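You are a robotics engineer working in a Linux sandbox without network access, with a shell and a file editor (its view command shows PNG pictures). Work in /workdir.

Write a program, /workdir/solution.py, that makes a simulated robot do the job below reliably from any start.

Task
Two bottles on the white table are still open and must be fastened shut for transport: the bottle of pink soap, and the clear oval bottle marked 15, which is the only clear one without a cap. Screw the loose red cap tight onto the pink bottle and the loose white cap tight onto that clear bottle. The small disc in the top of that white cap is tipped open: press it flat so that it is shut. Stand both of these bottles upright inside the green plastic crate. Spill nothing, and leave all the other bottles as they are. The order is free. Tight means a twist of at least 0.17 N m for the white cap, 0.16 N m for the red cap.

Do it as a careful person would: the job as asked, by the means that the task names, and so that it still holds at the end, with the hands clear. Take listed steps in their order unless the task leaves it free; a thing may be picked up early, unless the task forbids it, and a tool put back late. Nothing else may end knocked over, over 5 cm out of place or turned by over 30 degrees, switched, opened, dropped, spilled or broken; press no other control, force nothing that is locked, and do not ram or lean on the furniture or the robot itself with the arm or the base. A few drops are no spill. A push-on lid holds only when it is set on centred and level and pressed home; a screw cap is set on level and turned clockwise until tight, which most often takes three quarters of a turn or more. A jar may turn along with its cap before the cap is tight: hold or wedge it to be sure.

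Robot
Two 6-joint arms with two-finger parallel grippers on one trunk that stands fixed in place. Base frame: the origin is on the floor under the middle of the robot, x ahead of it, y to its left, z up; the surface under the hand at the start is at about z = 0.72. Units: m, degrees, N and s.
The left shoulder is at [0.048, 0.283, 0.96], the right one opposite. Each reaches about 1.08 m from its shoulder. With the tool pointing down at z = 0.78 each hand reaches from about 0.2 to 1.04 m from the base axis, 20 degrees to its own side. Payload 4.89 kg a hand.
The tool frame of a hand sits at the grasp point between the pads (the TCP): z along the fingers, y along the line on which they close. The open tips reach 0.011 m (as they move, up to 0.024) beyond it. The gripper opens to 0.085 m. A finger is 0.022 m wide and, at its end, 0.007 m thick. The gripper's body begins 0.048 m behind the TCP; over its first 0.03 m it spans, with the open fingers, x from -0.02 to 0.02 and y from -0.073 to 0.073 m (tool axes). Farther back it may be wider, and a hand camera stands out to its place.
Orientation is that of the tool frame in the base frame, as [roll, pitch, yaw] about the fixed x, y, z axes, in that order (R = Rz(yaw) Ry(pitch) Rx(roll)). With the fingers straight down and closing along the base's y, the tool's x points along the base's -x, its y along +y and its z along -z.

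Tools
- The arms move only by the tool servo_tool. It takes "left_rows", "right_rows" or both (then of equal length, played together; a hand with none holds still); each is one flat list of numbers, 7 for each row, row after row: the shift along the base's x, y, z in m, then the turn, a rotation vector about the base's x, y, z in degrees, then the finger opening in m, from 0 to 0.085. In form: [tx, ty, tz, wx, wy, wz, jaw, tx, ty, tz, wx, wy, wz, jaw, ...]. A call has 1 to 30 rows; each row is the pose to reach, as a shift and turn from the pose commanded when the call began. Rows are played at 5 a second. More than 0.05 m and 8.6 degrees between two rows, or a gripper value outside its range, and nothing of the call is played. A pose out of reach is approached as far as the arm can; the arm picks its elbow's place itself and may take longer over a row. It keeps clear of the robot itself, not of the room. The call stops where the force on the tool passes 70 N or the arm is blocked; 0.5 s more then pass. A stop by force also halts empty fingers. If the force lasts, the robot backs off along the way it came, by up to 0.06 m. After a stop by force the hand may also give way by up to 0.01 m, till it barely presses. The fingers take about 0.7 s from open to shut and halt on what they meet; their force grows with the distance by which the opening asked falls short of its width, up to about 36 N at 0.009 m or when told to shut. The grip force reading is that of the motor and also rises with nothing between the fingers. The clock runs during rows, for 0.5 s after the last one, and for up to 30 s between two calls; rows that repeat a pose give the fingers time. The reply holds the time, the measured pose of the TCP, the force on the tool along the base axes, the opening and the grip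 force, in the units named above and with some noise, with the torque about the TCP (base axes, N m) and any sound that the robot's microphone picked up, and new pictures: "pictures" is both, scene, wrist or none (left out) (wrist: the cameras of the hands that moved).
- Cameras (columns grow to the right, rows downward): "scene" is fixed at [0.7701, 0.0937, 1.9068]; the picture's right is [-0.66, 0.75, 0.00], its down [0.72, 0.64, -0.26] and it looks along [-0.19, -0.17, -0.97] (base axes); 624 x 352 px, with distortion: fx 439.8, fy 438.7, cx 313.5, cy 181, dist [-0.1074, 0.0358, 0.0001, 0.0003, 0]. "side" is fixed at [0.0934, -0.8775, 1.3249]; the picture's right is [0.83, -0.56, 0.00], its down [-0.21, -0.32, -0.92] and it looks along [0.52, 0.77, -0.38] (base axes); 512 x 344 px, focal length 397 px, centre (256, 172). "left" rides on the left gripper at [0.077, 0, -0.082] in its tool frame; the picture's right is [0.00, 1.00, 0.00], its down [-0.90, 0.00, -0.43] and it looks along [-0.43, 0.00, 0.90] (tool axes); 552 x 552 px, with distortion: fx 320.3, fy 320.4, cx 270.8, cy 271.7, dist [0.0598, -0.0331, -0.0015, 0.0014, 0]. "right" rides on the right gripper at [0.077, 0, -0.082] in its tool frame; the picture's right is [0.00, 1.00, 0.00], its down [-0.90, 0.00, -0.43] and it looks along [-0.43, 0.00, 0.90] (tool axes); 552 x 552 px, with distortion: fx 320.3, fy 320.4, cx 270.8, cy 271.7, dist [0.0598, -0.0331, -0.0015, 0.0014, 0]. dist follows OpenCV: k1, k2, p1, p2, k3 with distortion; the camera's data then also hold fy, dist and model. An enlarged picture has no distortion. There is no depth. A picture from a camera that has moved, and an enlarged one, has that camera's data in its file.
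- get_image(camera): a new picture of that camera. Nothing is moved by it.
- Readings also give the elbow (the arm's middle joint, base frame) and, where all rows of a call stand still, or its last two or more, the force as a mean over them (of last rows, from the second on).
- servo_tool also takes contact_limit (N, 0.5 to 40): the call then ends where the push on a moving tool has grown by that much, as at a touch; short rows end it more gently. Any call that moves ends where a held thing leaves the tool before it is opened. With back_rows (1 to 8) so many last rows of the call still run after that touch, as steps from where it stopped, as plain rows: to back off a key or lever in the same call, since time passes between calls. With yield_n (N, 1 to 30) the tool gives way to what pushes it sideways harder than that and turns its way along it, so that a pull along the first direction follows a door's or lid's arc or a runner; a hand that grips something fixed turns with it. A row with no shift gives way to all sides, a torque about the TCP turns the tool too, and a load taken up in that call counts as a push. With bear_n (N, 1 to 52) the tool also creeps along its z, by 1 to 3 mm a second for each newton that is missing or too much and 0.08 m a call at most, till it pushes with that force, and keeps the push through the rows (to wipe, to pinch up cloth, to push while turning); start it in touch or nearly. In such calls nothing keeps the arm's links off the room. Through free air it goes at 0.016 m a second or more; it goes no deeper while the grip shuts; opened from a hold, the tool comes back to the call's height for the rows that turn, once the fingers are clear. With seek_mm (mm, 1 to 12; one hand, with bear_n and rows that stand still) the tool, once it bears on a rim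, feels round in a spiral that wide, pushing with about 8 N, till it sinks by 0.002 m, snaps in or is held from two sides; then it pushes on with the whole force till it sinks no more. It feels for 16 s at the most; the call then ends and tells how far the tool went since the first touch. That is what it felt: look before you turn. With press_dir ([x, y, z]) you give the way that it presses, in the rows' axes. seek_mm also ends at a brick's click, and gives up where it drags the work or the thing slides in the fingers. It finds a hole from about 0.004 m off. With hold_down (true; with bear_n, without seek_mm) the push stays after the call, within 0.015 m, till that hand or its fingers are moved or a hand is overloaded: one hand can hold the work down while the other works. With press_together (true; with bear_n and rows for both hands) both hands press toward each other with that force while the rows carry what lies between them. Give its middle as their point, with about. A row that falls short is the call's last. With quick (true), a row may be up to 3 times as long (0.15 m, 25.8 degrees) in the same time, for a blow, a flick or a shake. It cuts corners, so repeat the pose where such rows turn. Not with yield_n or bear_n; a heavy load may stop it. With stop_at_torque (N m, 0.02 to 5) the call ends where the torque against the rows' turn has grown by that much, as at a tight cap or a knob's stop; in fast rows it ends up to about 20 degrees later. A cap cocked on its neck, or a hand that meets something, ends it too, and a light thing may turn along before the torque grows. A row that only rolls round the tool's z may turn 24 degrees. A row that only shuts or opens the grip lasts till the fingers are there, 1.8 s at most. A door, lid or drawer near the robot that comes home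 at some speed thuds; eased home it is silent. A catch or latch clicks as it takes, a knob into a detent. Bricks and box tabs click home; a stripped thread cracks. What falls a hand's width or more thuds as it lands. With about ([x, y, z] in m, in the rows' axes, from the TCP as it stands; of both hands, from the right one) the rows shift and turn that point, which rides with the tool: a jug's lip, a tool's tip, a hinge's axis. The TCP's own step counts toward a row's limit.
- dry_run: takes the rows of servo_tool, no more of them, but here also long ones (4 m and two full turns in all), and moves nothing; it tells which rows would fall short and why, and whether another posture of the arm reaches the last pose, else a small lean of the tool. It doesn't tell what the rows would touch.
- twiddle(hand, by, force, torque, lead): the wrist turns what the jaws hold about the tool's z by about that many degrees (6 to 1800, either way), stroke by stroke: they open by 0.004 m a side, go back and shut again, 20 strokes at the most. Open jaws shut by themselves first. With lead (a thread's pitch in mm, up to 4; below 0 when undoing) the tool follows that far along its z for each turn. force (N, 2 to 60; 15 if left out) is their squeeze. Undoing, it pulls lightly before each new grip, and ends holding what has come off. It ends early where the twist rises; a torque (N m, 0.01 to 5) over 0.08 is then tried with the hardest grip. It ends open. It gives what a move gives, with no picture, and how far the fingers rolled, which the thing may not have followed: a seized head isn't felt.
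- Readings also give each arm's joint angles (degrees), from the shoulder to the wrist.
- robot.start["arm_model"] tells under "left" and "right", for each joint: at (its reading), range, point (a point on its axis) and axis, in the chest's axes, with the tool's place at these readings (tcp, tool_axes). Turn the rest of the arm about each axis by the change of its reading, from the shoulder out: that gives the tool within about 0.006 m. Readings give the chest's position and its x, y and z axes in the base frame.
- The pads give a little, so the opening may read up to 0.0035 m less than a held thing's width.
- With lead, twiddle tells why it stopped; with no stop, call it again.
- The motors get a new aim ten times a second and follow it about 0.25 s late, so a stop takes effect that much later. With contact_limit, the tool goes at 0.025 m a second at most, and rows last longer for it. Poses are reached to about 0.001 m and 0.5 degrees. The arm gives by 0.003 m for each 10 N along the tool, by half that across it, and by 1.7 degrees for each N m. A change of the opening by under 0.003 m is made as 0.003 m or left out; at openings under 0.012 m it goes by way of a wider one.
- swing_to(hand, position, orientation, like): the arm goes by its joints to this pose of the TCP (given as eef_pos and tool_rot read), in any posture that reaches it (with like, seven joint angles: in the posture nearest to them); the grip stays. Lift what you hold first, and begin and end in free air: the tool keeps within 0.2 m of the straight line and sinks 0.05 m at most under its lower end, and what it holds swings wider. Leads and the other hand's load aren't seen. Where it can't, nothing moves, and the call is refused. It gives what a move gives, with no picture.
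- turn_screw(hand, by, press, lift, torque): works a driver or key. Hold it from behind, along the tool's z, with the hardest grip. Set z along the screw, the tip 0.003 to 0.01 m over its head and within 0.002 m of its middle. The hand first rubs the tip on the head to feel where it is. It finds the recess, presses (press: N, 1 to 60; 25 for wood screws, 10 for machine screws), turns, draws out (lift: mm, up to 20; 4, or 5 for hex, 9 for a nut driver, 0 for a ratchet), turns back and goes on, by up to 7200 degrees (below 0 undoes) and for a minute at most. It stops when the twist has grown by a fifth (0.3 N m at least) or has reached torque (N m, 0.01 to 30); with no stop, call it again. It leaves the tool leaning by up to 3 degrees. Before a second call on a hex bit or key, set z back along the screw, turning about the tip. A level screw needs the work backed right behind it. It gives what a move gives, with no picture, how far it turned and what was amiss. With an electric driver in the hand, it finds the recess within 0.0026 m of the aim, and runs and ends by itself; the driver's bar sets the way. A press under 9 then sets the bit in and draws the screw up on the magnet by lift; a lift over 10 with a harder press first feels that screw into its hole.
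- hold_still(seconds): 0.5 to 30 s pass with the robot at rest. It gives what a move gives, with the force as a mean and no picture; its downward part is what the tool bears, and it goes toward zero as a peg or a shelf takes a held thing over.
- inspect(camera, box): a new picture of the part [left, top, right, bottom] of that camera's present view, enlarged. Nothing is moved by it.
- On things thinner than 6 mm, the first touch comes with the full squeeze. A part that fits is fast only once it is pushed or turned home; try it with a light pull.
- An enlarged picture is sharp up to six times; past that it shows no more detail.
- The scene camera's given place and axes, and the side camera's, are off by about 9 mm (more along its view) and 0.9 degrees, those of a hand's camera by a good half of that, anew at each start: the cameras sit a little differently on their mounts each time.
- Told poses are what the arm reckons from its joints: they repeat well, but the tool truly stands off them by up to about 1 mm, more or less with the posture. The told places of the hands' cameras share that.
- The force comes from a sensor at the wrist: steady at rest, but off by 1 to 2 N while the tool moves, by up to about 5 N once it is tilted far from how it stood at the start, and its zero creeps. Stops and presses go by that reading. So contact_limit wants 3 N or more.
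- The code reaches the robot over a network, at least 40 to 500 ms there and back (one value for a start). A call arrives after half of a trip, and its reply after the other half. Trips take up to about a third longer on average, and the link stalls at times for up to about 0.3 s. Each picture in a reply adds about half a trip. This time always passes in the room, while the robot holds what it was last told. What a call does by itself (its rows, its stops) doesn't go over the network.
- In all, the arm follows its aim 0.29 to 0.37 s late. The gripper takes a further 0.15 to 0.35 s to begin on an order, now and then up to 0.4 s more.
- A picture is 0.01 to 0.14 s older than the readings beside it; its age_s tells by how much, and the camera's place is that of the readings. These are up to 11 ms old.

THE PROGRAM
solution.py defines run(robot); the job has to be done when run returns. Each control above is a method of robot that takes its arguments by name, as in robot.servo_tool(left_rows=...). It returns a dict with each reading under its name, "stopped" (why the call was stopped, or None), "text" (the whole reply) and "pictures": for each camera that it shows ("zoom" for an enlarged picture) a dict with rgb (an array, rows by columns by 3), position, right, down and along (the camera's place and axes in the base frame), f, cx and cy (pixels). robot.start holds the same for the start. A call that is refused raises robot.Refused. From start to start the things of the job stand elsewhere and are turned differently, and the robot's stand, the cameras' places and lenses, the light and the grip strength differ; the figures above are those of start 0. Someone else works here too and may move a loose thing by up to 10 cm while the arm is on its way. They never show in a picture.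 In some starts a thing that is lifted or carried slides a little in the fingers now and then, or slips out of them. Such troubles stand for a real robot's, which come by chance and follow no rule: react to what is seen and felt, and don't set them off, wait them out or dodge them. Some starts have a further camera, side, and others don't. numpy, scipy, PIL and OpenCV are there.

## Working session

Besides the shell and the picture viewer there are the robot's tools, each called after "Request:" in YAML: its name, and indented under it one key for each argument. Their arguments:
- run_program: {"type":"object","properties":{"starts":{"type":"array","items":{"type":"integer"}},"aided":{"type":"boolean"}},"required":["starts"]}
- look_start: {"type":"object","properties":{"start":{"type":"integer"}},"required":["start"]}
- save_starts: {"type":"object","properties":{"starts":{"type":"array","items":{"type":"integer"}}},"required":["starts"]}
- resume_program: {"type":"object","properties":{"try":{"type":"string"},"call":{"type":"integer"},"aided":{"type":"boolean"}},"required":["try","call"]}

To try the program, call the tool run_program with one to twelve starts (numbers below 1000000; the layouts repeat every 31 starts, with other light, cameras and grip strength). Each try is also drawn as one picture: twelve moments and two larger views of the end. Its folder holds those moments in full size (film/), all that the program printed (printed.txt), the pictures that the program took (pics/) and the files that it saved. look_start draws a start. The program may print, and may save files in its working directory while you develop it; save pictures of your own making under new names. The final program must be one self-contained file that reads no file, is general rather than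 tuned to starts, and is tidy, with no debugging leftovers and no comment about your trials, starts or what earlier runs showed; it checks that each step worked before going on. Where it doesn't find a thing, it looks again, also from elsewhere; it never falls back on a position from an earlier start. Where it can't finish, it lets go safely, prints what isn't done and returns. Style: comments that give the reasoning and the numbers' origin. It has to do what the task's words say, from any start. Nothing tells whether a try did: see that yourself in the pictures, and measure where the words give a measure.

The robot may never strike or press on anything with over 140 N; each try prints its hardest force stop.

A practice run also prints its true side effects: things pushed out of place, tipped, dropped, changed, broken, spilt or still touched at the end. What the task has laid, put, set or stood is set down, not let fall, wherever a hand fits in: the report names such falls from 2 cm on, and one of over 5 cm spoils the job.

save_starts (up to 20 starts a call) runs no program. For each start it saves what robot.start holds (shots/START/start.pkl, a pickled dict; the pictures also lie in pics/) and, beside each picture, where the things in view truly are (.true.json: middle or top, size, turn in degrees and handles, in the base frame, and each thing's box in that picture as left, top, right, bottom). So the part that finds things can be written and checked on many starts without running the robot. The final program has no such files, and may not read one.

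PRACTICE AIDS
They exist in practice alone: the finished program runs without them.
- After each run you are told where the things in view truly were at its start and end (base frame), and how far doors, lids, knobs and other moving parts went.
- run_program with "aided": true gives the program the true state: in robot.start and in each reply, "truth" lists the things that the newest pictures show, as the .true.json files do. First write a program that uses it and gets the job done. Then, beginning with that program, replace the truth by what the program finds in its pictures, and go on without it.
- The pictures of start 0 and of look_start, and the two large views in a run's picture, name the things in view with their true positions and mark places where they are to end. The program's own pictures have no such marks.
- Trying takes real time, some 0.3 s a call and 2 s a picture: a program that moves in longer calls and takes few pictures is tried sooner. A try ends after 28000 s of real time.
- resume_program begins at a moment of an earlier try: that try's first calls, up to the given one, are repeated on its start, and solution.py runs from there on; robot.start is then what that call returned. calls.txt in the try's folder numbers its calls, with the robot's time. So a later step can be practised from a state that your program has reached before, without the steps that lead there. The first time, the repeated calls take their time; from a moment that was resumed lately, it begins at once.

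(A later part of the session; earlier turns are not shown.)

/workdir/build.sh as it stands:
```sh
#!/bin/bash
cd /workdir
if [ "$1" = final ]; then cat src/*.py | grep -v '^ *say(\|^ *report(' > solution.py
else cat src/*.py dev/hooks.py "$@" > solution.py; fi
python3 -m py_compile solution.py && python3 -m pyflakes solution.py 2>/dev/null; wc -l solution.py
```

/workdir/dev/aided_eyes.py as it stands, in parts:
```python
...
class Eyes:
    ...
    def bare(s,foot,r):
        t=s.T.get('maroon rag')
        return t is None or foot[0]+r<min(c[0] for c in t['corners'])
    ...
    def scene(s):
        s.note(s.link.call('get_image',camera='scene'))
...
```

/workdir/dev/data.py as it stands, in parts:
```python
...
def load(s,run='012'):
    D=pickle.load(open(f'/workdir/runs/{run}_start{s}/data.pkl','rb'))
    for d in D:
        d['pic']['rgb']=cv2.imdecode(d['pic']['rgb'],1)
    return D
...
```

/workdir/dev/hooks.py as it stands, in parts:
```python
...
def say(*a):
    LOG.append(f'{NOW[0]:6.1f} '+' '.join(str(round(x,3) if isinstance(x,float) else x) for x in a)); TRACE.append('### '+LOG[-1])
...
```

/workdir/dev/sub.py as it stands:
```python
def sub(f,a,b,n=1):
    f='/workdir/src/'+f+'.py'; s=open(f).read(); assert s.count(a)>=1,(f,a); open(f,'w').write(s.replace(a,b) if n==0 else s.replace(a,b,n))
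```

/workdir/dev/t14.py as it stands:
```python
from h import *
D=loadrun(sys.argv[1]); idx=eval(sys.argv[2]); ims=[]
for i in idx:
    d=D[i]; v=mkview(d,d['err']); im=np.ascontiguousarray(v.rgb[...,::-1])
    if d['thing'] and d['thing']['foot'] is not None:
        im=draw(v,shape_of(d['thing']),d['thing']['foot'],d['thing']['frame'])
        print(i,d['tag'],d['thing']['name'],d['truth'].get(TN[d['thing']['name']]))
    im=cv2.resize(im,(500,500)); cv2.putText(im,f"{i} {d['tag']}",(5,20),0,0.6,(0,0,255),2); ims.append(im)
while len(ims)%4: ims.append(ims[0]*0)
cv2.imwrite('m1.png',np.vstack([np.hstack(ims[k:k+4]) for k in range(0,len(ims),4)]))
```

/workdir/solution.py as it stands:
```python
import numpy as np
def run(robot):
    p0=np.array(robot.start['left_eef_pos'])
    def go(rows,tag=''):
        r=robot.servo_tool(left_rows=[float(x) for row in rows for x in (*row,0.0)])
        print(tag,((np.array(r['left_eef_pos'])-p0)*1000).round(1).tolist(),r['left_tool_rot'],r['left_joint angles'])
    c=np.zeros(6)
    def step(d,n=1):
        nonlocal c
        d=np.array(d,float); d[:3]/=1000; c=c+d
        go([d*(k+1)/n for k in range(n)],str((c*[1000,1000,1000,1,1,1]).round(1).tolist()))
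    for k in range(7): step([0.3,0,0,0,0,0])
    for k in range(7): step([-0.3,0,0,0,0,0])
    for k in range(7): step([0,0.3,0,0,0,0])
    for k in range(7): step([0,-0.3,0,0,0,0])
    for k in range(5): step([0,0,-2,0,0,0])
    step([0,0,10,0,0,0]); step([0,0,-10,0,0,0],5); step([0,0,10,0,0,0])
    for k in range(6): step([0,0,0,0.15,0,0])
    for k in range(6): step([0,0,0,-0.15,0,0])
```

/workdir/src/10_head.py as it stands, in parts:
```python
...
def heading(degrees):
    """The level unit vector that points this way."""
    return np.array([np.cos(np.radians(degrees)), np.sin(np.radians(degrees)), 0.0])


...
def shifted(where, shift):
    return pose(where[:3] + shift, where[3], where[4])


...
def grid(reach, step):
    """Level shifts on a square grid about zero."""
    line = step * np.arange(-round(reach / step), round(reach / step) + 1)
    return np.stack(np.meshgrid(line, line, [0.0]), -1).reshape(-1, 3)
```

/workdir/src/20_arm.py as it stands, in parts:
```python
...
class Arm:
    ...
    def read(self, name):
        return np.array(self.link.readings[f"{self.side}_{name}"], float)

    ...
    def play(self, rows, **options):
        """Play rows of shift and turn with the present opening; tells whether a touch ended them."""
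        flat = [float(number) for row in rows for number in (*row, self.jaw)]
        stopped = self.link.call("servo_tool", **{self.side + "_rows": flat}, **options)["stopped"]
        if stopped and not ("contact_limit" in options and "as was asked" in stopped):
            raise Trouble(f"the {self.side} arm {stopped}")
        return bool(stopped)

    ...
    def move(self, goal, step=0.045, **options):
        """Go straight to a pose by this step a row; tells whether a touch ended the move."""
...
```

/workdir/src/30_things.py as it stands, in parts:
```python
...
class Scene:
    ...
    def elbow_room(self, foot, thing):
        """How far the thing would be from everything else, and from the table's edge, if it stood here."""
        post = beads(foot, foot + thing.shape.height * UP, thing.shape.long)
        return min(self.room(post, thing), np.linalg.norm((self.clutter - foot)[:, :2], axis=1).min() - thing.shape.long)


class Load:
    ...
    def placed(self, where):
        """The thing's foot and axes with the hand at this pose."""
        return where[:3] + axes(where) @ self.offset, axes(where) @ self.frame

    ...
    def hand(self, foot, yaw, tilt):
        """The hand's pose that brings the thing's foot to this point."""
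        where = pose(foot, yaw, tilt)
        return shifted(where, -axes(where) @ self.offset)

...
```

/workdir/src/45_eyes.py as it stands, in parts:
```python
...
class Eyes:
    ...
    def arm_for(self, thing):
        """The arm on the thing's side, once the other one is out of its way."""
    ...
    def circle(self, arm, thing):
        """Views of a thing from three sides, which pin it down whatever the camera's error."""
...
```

```bash
cd /workdir/dev; cat > ed2.py <<'E'
from sub import sub
sub('50_job','''        # The cap has about 1 mm of play. Where it lands on the neck's rim, it is lifted and tried next to that.
        neck = bottle.foot + bottle.bare.height * UP
        for aside in [np.zeros(3)] + [radius * heading(yaw + turn) for radius in (0.0012, 0.0024) for turn in (0, 180, 60, 240, 120, 300)]:
            onto = load.hand(neck + aside, yaw, tilt)
''','''        # The cap has under 1 mm of play, and the neck's place is known to about as much. Where the cap
        # lands on the rim, the spots round that lose their odds, and the likeliest one left is tried.
        asides = grid(0.003, 0.0002)
        necks, odds = bottle.foot + bottle.bare.height * UP + asides, np.exp(-np.sum(asides ** 2, 1) / (2 * 0.0012 ** 2))
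        for _ in range(16):
            onto = load.hand(necks[odds.argmax()], yaw, tilt)
''')
sub('50_job','''"aside", aside * 1000)''','''"aside", asides[odds.argmax()] * 1000)''')
sub('50_job','''                break
            arm.move(shifted(arm.where, 0.008 * UP), 0.01)
''','''                break
            odds *= np.minimum(np.linalg.norm((necks - load.placed(arm.where)[0])[:, :2], axis=1) / 0.0012, 1.0) ** 2
            arm.move(shifted(arm.where, 0.008 * UP), 0.01)
''')
sub('20_arm','''        """The upward force on the tool, as a mean at rest."""
        self.play([STILL] * 3)
        return self.read("force")[2]
''','''        """The upward force on the tool. The sensor is 0.4 N off by the way it last moved, so it is read after short lifts."""
        forces = []
        for _ in range(3):
            self.play([[0, 0, 0.003, 0, 0, 0]] * 4)
            forces.append(self.read("force")[2])
        return np.mean(forces)
''')
sub('50_job','''arm.move(shifted(arm.where, 0.008 * UP), 0.004)
        weight''','''arm.move(shifted(arm.where, 0.004 * UP))
        weight''')
sub('50_job','about 2 N or more','1.6 N or more')
E
python3 ed2.py; cd ..; ./build.sh; grep -v "glance\|pic " runs/023_start23/log.txt | sed -n '/TROUBLE/,$p' | cut -c1-200; grep -v "glance\|pic " runs/023_start12/log.txt | sed -n '/TROUBLE/,$p' | cut -c1-200
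```

```text
1435 solution.py
 416.7 TROUBLE the right arm stopped in row 8 (right hand): the held thing left the tool; the commanded pose is now the measured one [0.3503 0.5497 1.1996 0.2997 0.2   ] [ 0.515   0.1673  1.0923 41.90
 438.9 crate 0.8 [ 0.577 -0.373  0.72 ] 170.0
 438.9 candidate pink bottle [ 0.5077 -0.3589  0.732 ] [0. 0. 1.]
 456.4 circle 0.590172 [ 0.5079 -0.3589  0.732 ] [0. 0. 1.]
 456.4 bare 0.34236744 capped 0.590172
 456.4 candidate oval bottle [0.5145 0.1669 0.72  ] [0. 0. 1.]
 473.0 circle 0.527677 [0.5319 0.1608 0.6988] [0.8122 0.1089 0.5732]
 473.0 bare 0.55052 capped 0.527677
 473.0 crate 0.81 [ 0.577 -0.373  0.72 ] 169.0
 473.0 turn oval bottle [0.8122 0.1089 0.5732] [  0.6017   0.1701   0.7533   7.6388 -22.5   ] [ 0.5657  0.1594  0.8089  7.6388 32.529 ]
 496.1 touch down True [ 0.6  0.5 -3.1]
 515.6 circle 0.7784407 [0.5156 0.1585 0.7334] [0.9978 0.0544 0.0379]
 515.6 bare 0.8301418 capped 0.7784407
 515.6 turn oval bottle [0.9978 0.0544 0.0379] [  0.6032   0.1632   0.7422   3.1204 -45.    ] [ 0.5646  0.1597  0.808   3.1204 42.8272]
 539.1 touch down True [0.2 0.5 0.9]
 556.8 circle 0.49918392 [0.5683 0.1603 0.72  ] [0. 0. 1.]
 556.8 bare 0.28382877 capped 0.49918392
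 556.8 station [0.5683 0.1603 0.72  ] -90.0 -2.333
 594.7 press -0.1 -0.9 [-5.  -5.9 44.1]
 607.9 press -0.4 -0.8 [-5.2 -5.4 43.5]
 622.5 circle 0.46663037 [0.5679 0.1607 0.72  ] [0. 0. 1.]
 622.5 disc [0.98 0.97 0.98]
 639.7 crate 0.91 [ 0.577 -0.373  0.72 ] 170.0
 653.4 weight oval bottle 2.2
 668.7 touch down True [0.  0.4 0.2]
 675.7 crate 0.9 [ 0.577 -0.373  0.72 ] 170.0
 684.3 circle 0.5399594 [ 0.508  -0.3591  0.732 ] [0. 0. 1.]
 684.3 bare 0.3149095 capped 0.5399594
 692.1 circle 0.5375319 [ 0.6452 -0.3841  0.732 ] [0. 0. 1.]
 692.1 bare 0.26012257 capped 0.5375319
 692.1 disc [0.98 0.98 0.97]
 470.8 TROUBLE the right arm stopped in row 4 (right hand): the held thing left the tool; the commanded pose is now the measured one [ 0.3499  0.55    1.1998 -0.199   0.6   ] [ 0.5433  0.2322  0.9719 
 497.6 crate 0.86 [ 0.438 -0.25   0.72 ] 98.0
 497.6 candidate pink bottle [0.5436 0.2325 0.72  ] [0. 0. 1.]
 510.1 circle 0.7278884 [0.5432 0.2311 0.72  ] [0. 0. 1.]
 510.1 bare 0.4476227 capped 0.7278884
 510.1 candidate oval bottle [ 0.4477 -0.3187  0.732 ] [0. 0. 1.]
 527.3 circle 0.5237041 [ 0.448  -0.3187  0.732 ] [0. 0. 1.]
 527.3 bare 0.23891938 capped 0.5237041
 527.3 disc [0.96 0.96 0.98]
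 527.3 crate 0.86 [ 0.438 -0.245  0.72 ] 98.0
 536.9 crate 0.91 [ 0.438 -0.25   0.72 ] 98.0
 556.9 weight pink bottle 3.0
 571.9 touch down True [ 0.3  0.4 -0.4]
 580.6 crate 0.77 [ 0.438 -0.25   0.72 ] 98.0
 591.4 circle 0.59731287 [ 0.4302 -0.1798  0.732 ] [-0. -0.  1.]
 591.4 bare 0.35211012 capped 0.59732604
 601.2 circle 0.54164654 [ 0.4481 -0.3186  0.732 ] [0. 0. 1.]
 601.2 bare 0.2284685 capped 0.54164654
 601.2 disc [0.99 0.97 0.95]
```

View /workdir/runs/023_start12/film.png

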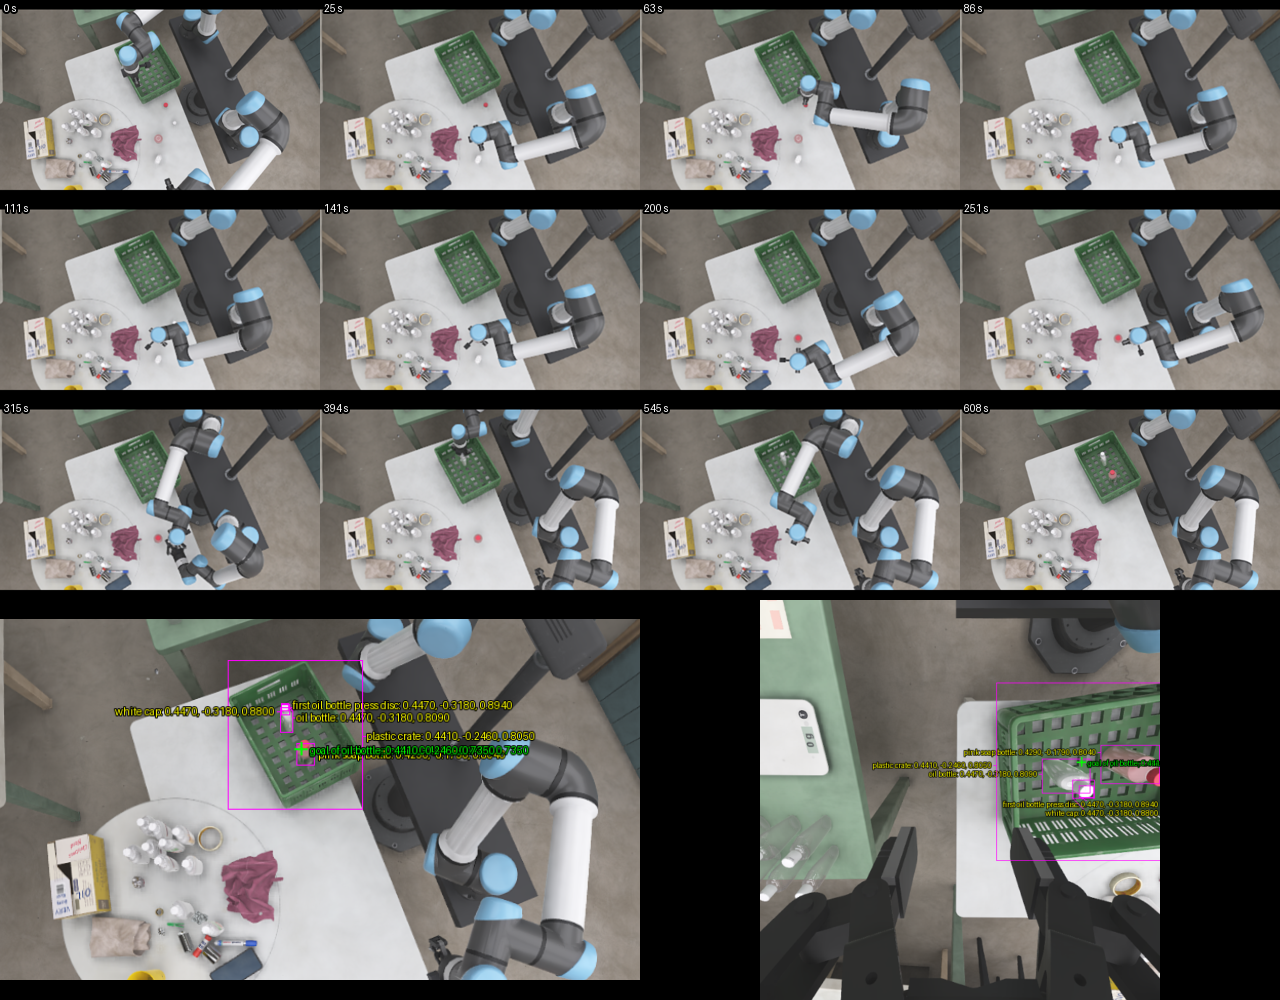

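```bash
cd /workdir; grep "pic " runs/023_start23/log.txt | sed -n '/ 4[4-9][0-9]\.\| 5[01][0-9]\./p' | tr '\n' ';'; cd dev; python3 t14.py 023_start23 "[66,67,68,69,70,71,72]"; cat t23.py
```

```text
 451.8 pic 63 circle; 454.1 pic 64 circle; 456.4 pic 65 circle; 468.3 pic 66 circle; 470.7 pic 67 circle; 473.0 pic 68 circle; 511.0 pic 70 circle; 513.3 pic 71 circle; 515.6 pic 72 circle;66 circle oval bottle {'name': 'oil bottle', 'centre': [0.605, 0.172, 0.737], 'size': [0.065, 0.036, 0.154], 'yaw': 96.0, 'tilt': 87, 'foot_top_z': [0.713, 0.762]}
67 circle oval bottle {'name': 'oil bottle', 'centre': [0.605, 0.172, 0.737], 'size': [0.065, 0.036, 0.154], 'yaw': 96.0, 'tilt': 87, 'foot_top_z': [0.713, 0.762]}
68 circle oval bottle {'name': 'oil bottle', 'centre': [0.605, 0.172, 0.737], 'size': [0.065, 0.036, 0.154], 'yaw': 96.0, 'tilt': 87, 'foot_top_z': [0.713, 0.762]}
69 glance oval bottle {'name': 'oil bottle', 'centre': [0.605, 0.172, 0.737], 'size': [0.065, 0.036, 0.154], 'yaw': 96.0, 'tilt': 87, 'foot_top_z': [0.713, 0.762]}
70 circle oval bottle {'name': 'oil bottle', 'centre': [0.59, 0.164, 0.737], 'size': [0.065, 0.036, 0.154], 'yaw': 93.0, 'tilt': 87, 'foot_top_z': [0.713, 0.761]}
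71 circle oval bottle {'name': 'oil bottle', 'centre': [0.59, 0.164, 0.737], 'size': [0.065, 0.036, 0.154], 'yaw': 93.0, 'tilt': 87, 'foot_top_z': [0.713, 0.761]}
72 circle oval bottle {'name': 'oil bottle', 'centre': [0.59, 0.164, 0.737], 'size': [0.065, 0.036, 0.154], 'yaw': 93.0, 'tilt': 87, 'foot_top_z': [0.713, 0.761]}
# find_rest on recorded close views
from h import *
np.set_printoptions(precision=3,suppress=True,linewidth=200)
def say(*a): pass
for run,ii in eval(sys.argv[1]):
    D=loadrun(run)
    for i in ii:
        V=[mkview(D[k],D[k]['err']) for k in range(i,i+3)]; th=D[i]['thing']; t=Thing(th['name'],shape_of(th)); t.put(th['foot'],th['frame'],0.007)
        t0=time.time(); find_rest(V,t,np.array([*t.middle[:2],0.72+0.012*(t.middle[1]<-0.13 and t.shape.tall)])); s=refine(V,t.shape,t.foot,t.frame,0.002,0.002)[0]
        tr=D[i+2]['truth'].get(TN[th['name']],{})
        print(run,i,th['name'],round(float(s),2),t.middle,t.frame[:,2],'hollow',None if t.shape.tall else top_is_hollow(V,t),tr.get('centre'),tr.get('tilt'),tr.get('yaw'),round(time.time()-t0,1))
```

View /workdir/dev/m1.png

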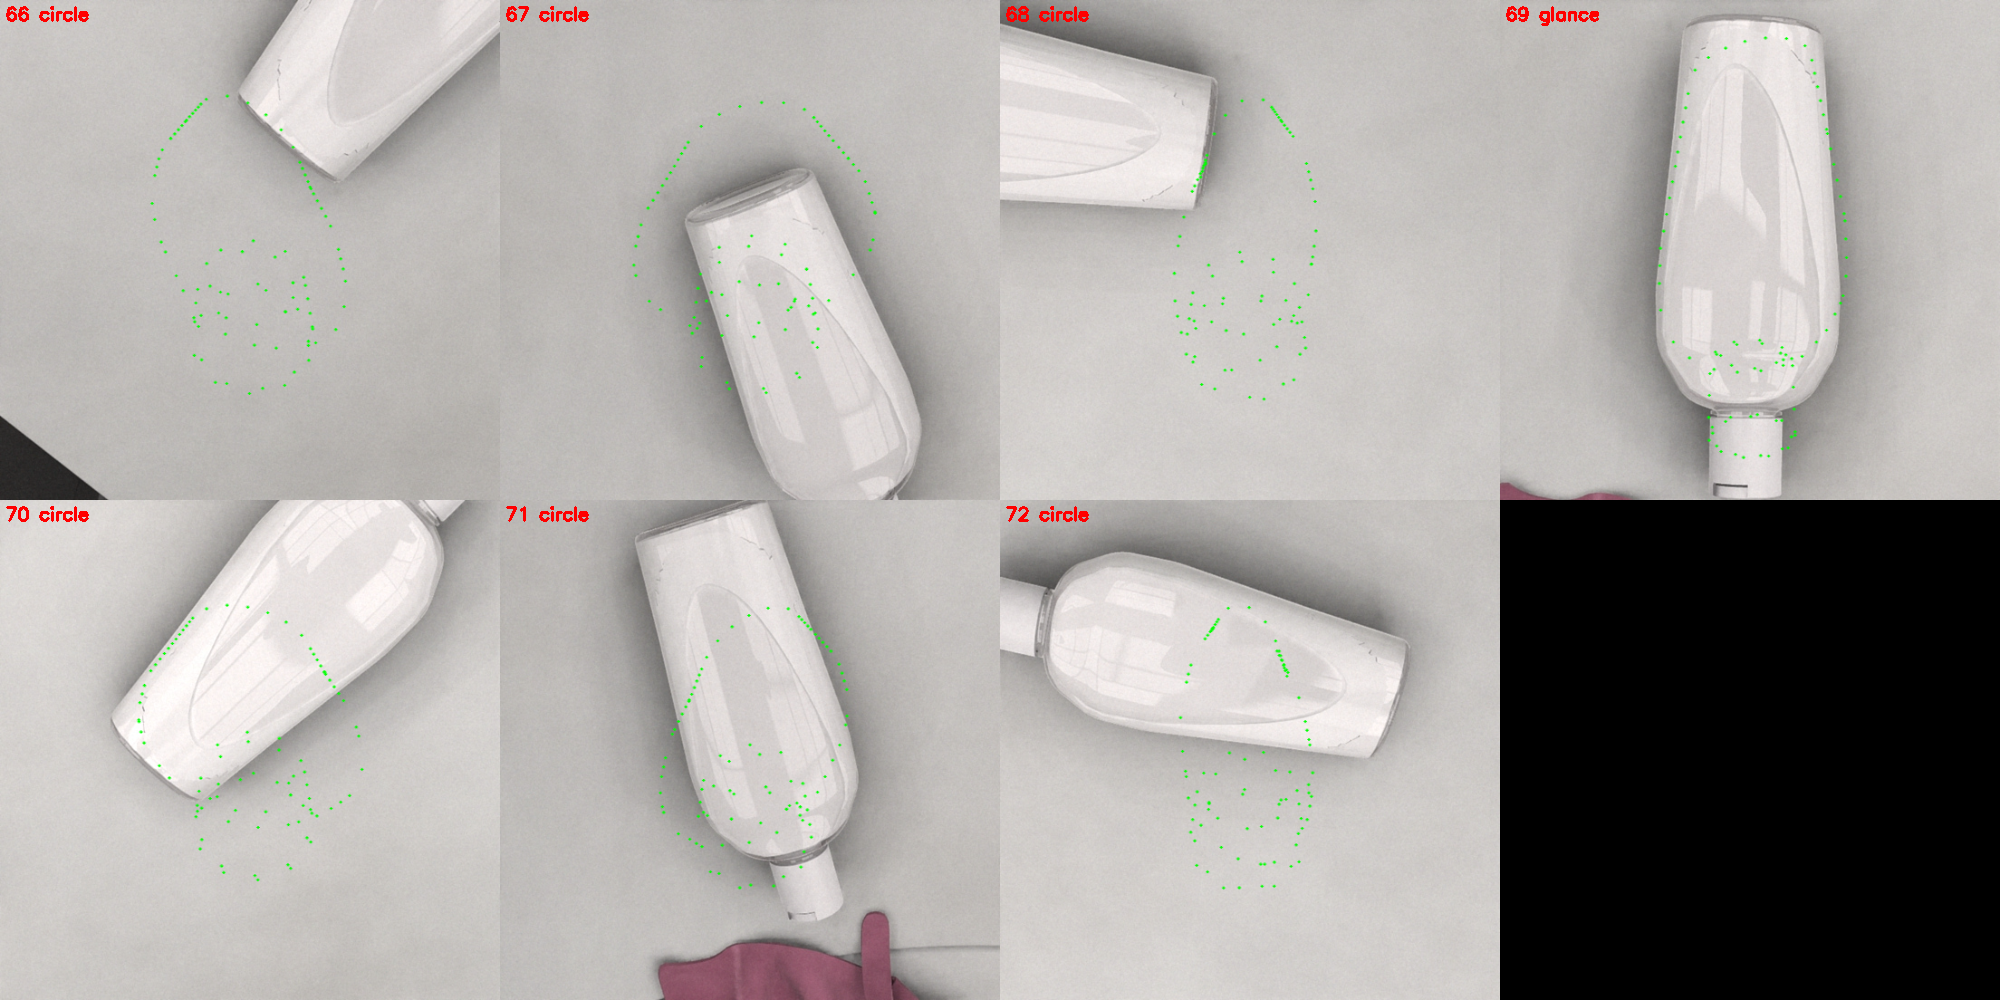

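```bash
cd /workdir/dev; cat > ed3.py <<'E'
from sub import sub
sub('45_eyes','''        views = self.circle(self.arm_for(thing), thing)
        if not isinstance''','''        for _ in range(3):
            aim = thing.middle
            views = self.circle(self.arm_for(thing), thing)
            if np.linalg.norm(thing.middle - aim) < 0.02:  # else the enlarged views showed only a part of it
                break
        if not isinstance''')
E
python3 ed3.py; cd ..; ./build.sh; cd dev; python3 - <<'E'
import pickle,glob,numpy as np,os
for r in sorted(glob.glob('/workdir/runs/0*/data.pkl')):
    n=r.split('/')[3]
    if n<'012' or n[:3] in('020','021','022'): continue
    D=pickle.load(open(r,'rb')); last={}; out=[]
    for i,d in enumerate(D):
        for k,t in d['truth'].items():
            if k in('pink soap bottle','oil bottle','red cap','white cap','plastic crate'):
                c=np.array(t['centre'])
                if k in last and np.linalg.norm((c-last[k])[:2])>0.012 and abs(c[2]-last[k][2])<0.004 and (d['t']<60 or 'cap' in k and c[2]<0.74 or k=='plastic crate' or ('bottle' in k and np.hypot(c[0]-.52,c[1]-.22)>0.145 and c[1]>-0.06 and c[2]<0.8)): out.append((i,round(d['t']),k,last[k][:2].tolist(),c[:2].tolist()))
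                last[k]=c
    if out: print(n,out)
E
```

```text
1439 solution.py
016_start100 [(5, 29, 'red cap', [0.51, 0.08], [0.589, 0.088])]
016_start101 [(5, 31, 'red cap', [0.41, 0.13], [0.536, 0.285])]
016_start102 [(5, 26, 'red cap', [0.51, 0.131], [0.723, 0.136])]
016_start103 [(5, 27, 'red cap', [0.459, 0.03], [0.59, 0.066])]
016_start104 [(5, 29, 'red cap', [0.51, 0.03], [0.7, 0.099])]
016_start105 [(5, 29, 'red cap', [0.411, 0.031], [0.541, 0.235])]
016_start106 [(5, 24, 'red cap', [0.46, 0.08], [0.387, 0.018])]
016_start107 [(5, 24, 'red cap', [0.51, 0.08], [0.574, 0.009])]
016_start108 [(5, 27, 'red cap', [0.51, 0.08], [0.623, 0.132])]
016_start109 [(5, 22, 'red cap', [0.41, 0.03], [0.37, -0.049])]
016_start110 [(5, 25, 'red cap', [0.51, 0.08], [0.428, 0.036])]
016_start23 [(5, 24, 'red cap', [0.46, 0.03], [0.649, 0.159])]
019_start114 [(25, 160, 'white cap', [0.5, 0.22], [0.512, 0.219])]
019_start118 [(22, 184, 'white cap', [0.45, 0.27], [0.413, 0.286])]
019_start119 [(25, 162, 'white cap', [0.5, 0.22], [0.512, 0.219])]
019_start124 [(25, 160, 'white cap', [0.5, 0.22], [0.535, 0.189]), (29, 200, 'white cap', [0.535, 0.189], [0.542, 0.2])]
```

```bash
cd /workdir/runs; for s in 3 16 2 6 100 107 110 23 113 117 9 12; do echo $s $(grep " circle 0\| crate 0" 023_start$s/log.txt | head -5 | sed 's/.*[0-9] \[\([^]]*\)\] .*/(\1)/' | sed 's/0.72 *)/)/'); done; grep -il "moved\|someone" 0*/printed.txt 0*/calls.txt | head
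```

```text
3 ( 0.576 -0.338 ) (0.6553 0.3187 ) (0.511 0.0797 ) (0.6992 0.4389 ) (0.5011 0.2197 )
16 ( 0.497 -0.353 ) ( 0.3702 -0.0497 ) (0.4116 0.0293 ) (0.6028 0.3667 ) (0.4016 0.1695 )
2 ( 0.517 -0.205 ) (0.5467 0.1946 ) (0.4098 0.0806 ) (0.4458 0.1555 ) (0.3997 0.2207 )
6 ( 0.507 -0.274 ) (0.5273 0.0401 ) (0.4597 0.029 ) (0.6568 0.3821 ) (0.4499 0.1687 )
100 ( 0.631 -0.279 ) (0.5891 0.0885 ) (0.511 0.0806 ) (0.5781 0.3356 ) (0.501 0.2205 )
107 ( 0.567 -0.324 ) (0.5745 0.0084 ) (0.5105 0.079 ) (0.6976 0.3199 ) (0.5006 0.2194 )
110 ( 0.665 -0.284 ) (0.4287 0.0366 ) (0.5106 0.0806 ) (0.4566 0.1547 ) (0.5005 0.2208 )
23 ( 0.576 -0.373 ) (0.6488 0.1574 ) (0.4594 0.028 ) (0.5149 0.1725 ) (0.4497 0.168 )
113 ( 0.522 -0.388 ) (0.5639 0.1199 ) (0.4596 0.029 ) (0.661 0.3779 ) (0.4497 0.169 )
117 ( 0.67 -0.334 ) (0.587 0.0759 ) (0.5088 0.0804 ) (0.7101 0.1639 ) (0.499 0.2202 )
9 ( 0.656 -0.156 ) (0.7231 0.1352 ) (0.5111 0.13 ) (0.5702 0.2601 ) (0.5011 0.2702 )
12 ( 0.438 -0.24 ) (0.5407 0.235 ) (0.4097 0.0291 ) (0.5877 0.357 ) (0.3997 0.1692 )
013_start1/printed.txt
016_start100/printed.txt
016_start102/printed.txt
016_start107/printed.txt
016_start110/printed.txt
016_start23/printed.txt
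018_start115/printed.txt
018_start119/printed.txt
```

```bash
cd /workdir/runs; grep -i "moved\|someone" 0*/printed.txt | cut -c1-250; cat 023_start3/calls.txt | head -5; ls 023_start3/pics | head
```

```text
013_start1/printed.txt:MOVED red cap [0.675  0.07   0.8503] -> [0.678 0.067 0.85 ] tilt 0 hand [  0.6747   0.0703   0.9247 131.0002  -0.1   ] t 92.1
013_start1/printed.txt:FAILED Trouble('moved red cap') [  0.6747   0.0703   0.9247 131.0002  -0.1   ] [ 0.3498 -0.5497  1.2     0.     -0.    ]
016_start100/printed.txt:MOVED pink bottle [0.48 0.14 0.72] -> [0.487 0.037 0.711] tilt 90 hand None t 161.8
016_start102/printed.txt:MOVED white cap [0.5  0.27 0.72] -> [0.568 0.26  0.874] tilt 0 hand None t 272.1
016_start102/printed.txt:MOVED white cap [0.568 0.26  0.874] -> [0.5  0.27 0.72] tilt 0 hand [ 0.5685  0.2606  0.9595 -2.899  -0.3   ] t 275.4
016_start102/printed.txt:TROUBLE moved white cap [ 0.5685  0.2606  0.9595 -2.899  -0.3   ] t 275.4
016_start107/printed.txt:MOVED white cap [0.5  0.22 0.72] -> [0.466 0.017 0.719] tilt 158 hand None t 179.9
016_start110/printed.txt:MOVED oval bottle [0.456 0.155 0.72 ] -> [0.483 0.187 0.72 ] tilt 0 hand None t 256.8
016_start23/printed.txt:MOVED oval bottle [0.517 0.175 0.72 ] -> [0.522 0.212 0.72 ] tilt 0 hand None t 242.7
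018_start115/printed.txt:Starting over from a fresh look: the oval bottle has been moved.
018_start115/printed.txt:Starting over from a fresh look: the oval bottle has been moved.
018_start115/printed.txt:Starting over from a fresh look: the oval bottle has been moved.
018_start115/printed.txt:Starting over from a fresh look: the oval bottle has been moved.
018_start115/printed.txt:Starting over from a fresh look: the oval bottle has been moved.
018_start115/printed.txt:Starting over from a fresh look: the oval bottle has been moved.
018_start115/printed.txt:Starting over from a fresh look: the oval bottle has been moved.
018_start115/printed.txt:Starting over from a fresh look: the oval bottle has been moved.
018_start115/printed.txt:Starting over from a fresh look: the oval bottle has been moved.
018_start115/printed.txt:Starting over from a fresh look: the oval bottle has been moved.
018_start119/printed.txt:Starting over from a fresh look: the oval bottle has been moved.
018_start119/printed.txt:Starting over from a fresh look: the oval bottle has been moved.
018_start119/printed.txt:Starting over from a fresh look: the oval bottle has been moved.
018_start119/printed.txt:Starting over from a fresh look: the oval bottle has been moved.
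018_start119/printed.txt:Starting over from a fresh look: the oval bottle has been moved.
1 2.9 s servo_tool
2 4.6 s servo_tool
3 6.8 s servo_tool
4 8.3 s servo_tool
5 8.3 s inspect
000_left.json
000_left.png
000_right.json
000_right.png
000_scene.json
000_scene.png
000_side.json
000_side.png
006_zoom.json
006_zoom.png
```

```bash
cd /workdir; cat > dev/shift.py <<'E'

# a thing "is moved": the belief is shifted just before the arm sets out for it
_travel = Arm.travel
EVENTS = []; RNG = [None]
def _shifting(self, goal, step=0.045):
    import sys
    f = sys._getframe(1); name = f.f_code.co_name; job = f.f_locals.get('self')
    if isinstance(job, Job) and name in ('take_cap', 'put_cap_on', 'hold', 'lift_bottle') and not (name == 'take_cap' and f.f_back.f_code.co_name == 'tighten'):
        COUNT[0] += 1
        if COUNT[0] in EVENTS:
            rng = RNG[0]; thing = f.f_locals.get('thing') or f.f_locals['bottle']
            for _ in range(100):
                d = rng.uniform(0.02, 0.1) * heading(rng.uniform(0, 360))
                if job.scene.elbow_room(thing.foot + d, thing) > 0.01: break
            thing.foot = thing.foot + d; goal = shifted(goal, d)
            say('SHIFT', name, thing.name, d); print('SHIFT', NOW[0], name, thing.name, d.round(3))
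    return _travel(self, goal, step)
COUNT = [0]
Arm.travel = _shifting
_run0 = _run
def _run(robot):
    rng = RNG[0] = np.random.default_rng(int(1e4 * sum(np.abs(robot.start['left_eef_pos'])) + robot.start['pictures']['left']['rgb'].sum() % 1000))
    EVENTS.extend(rng.choice(np.arange(1, 26), 4, replace=False)); _run0(robot)
E
./build.sh dev/shift.py
```

```text
1462 solution.py
```

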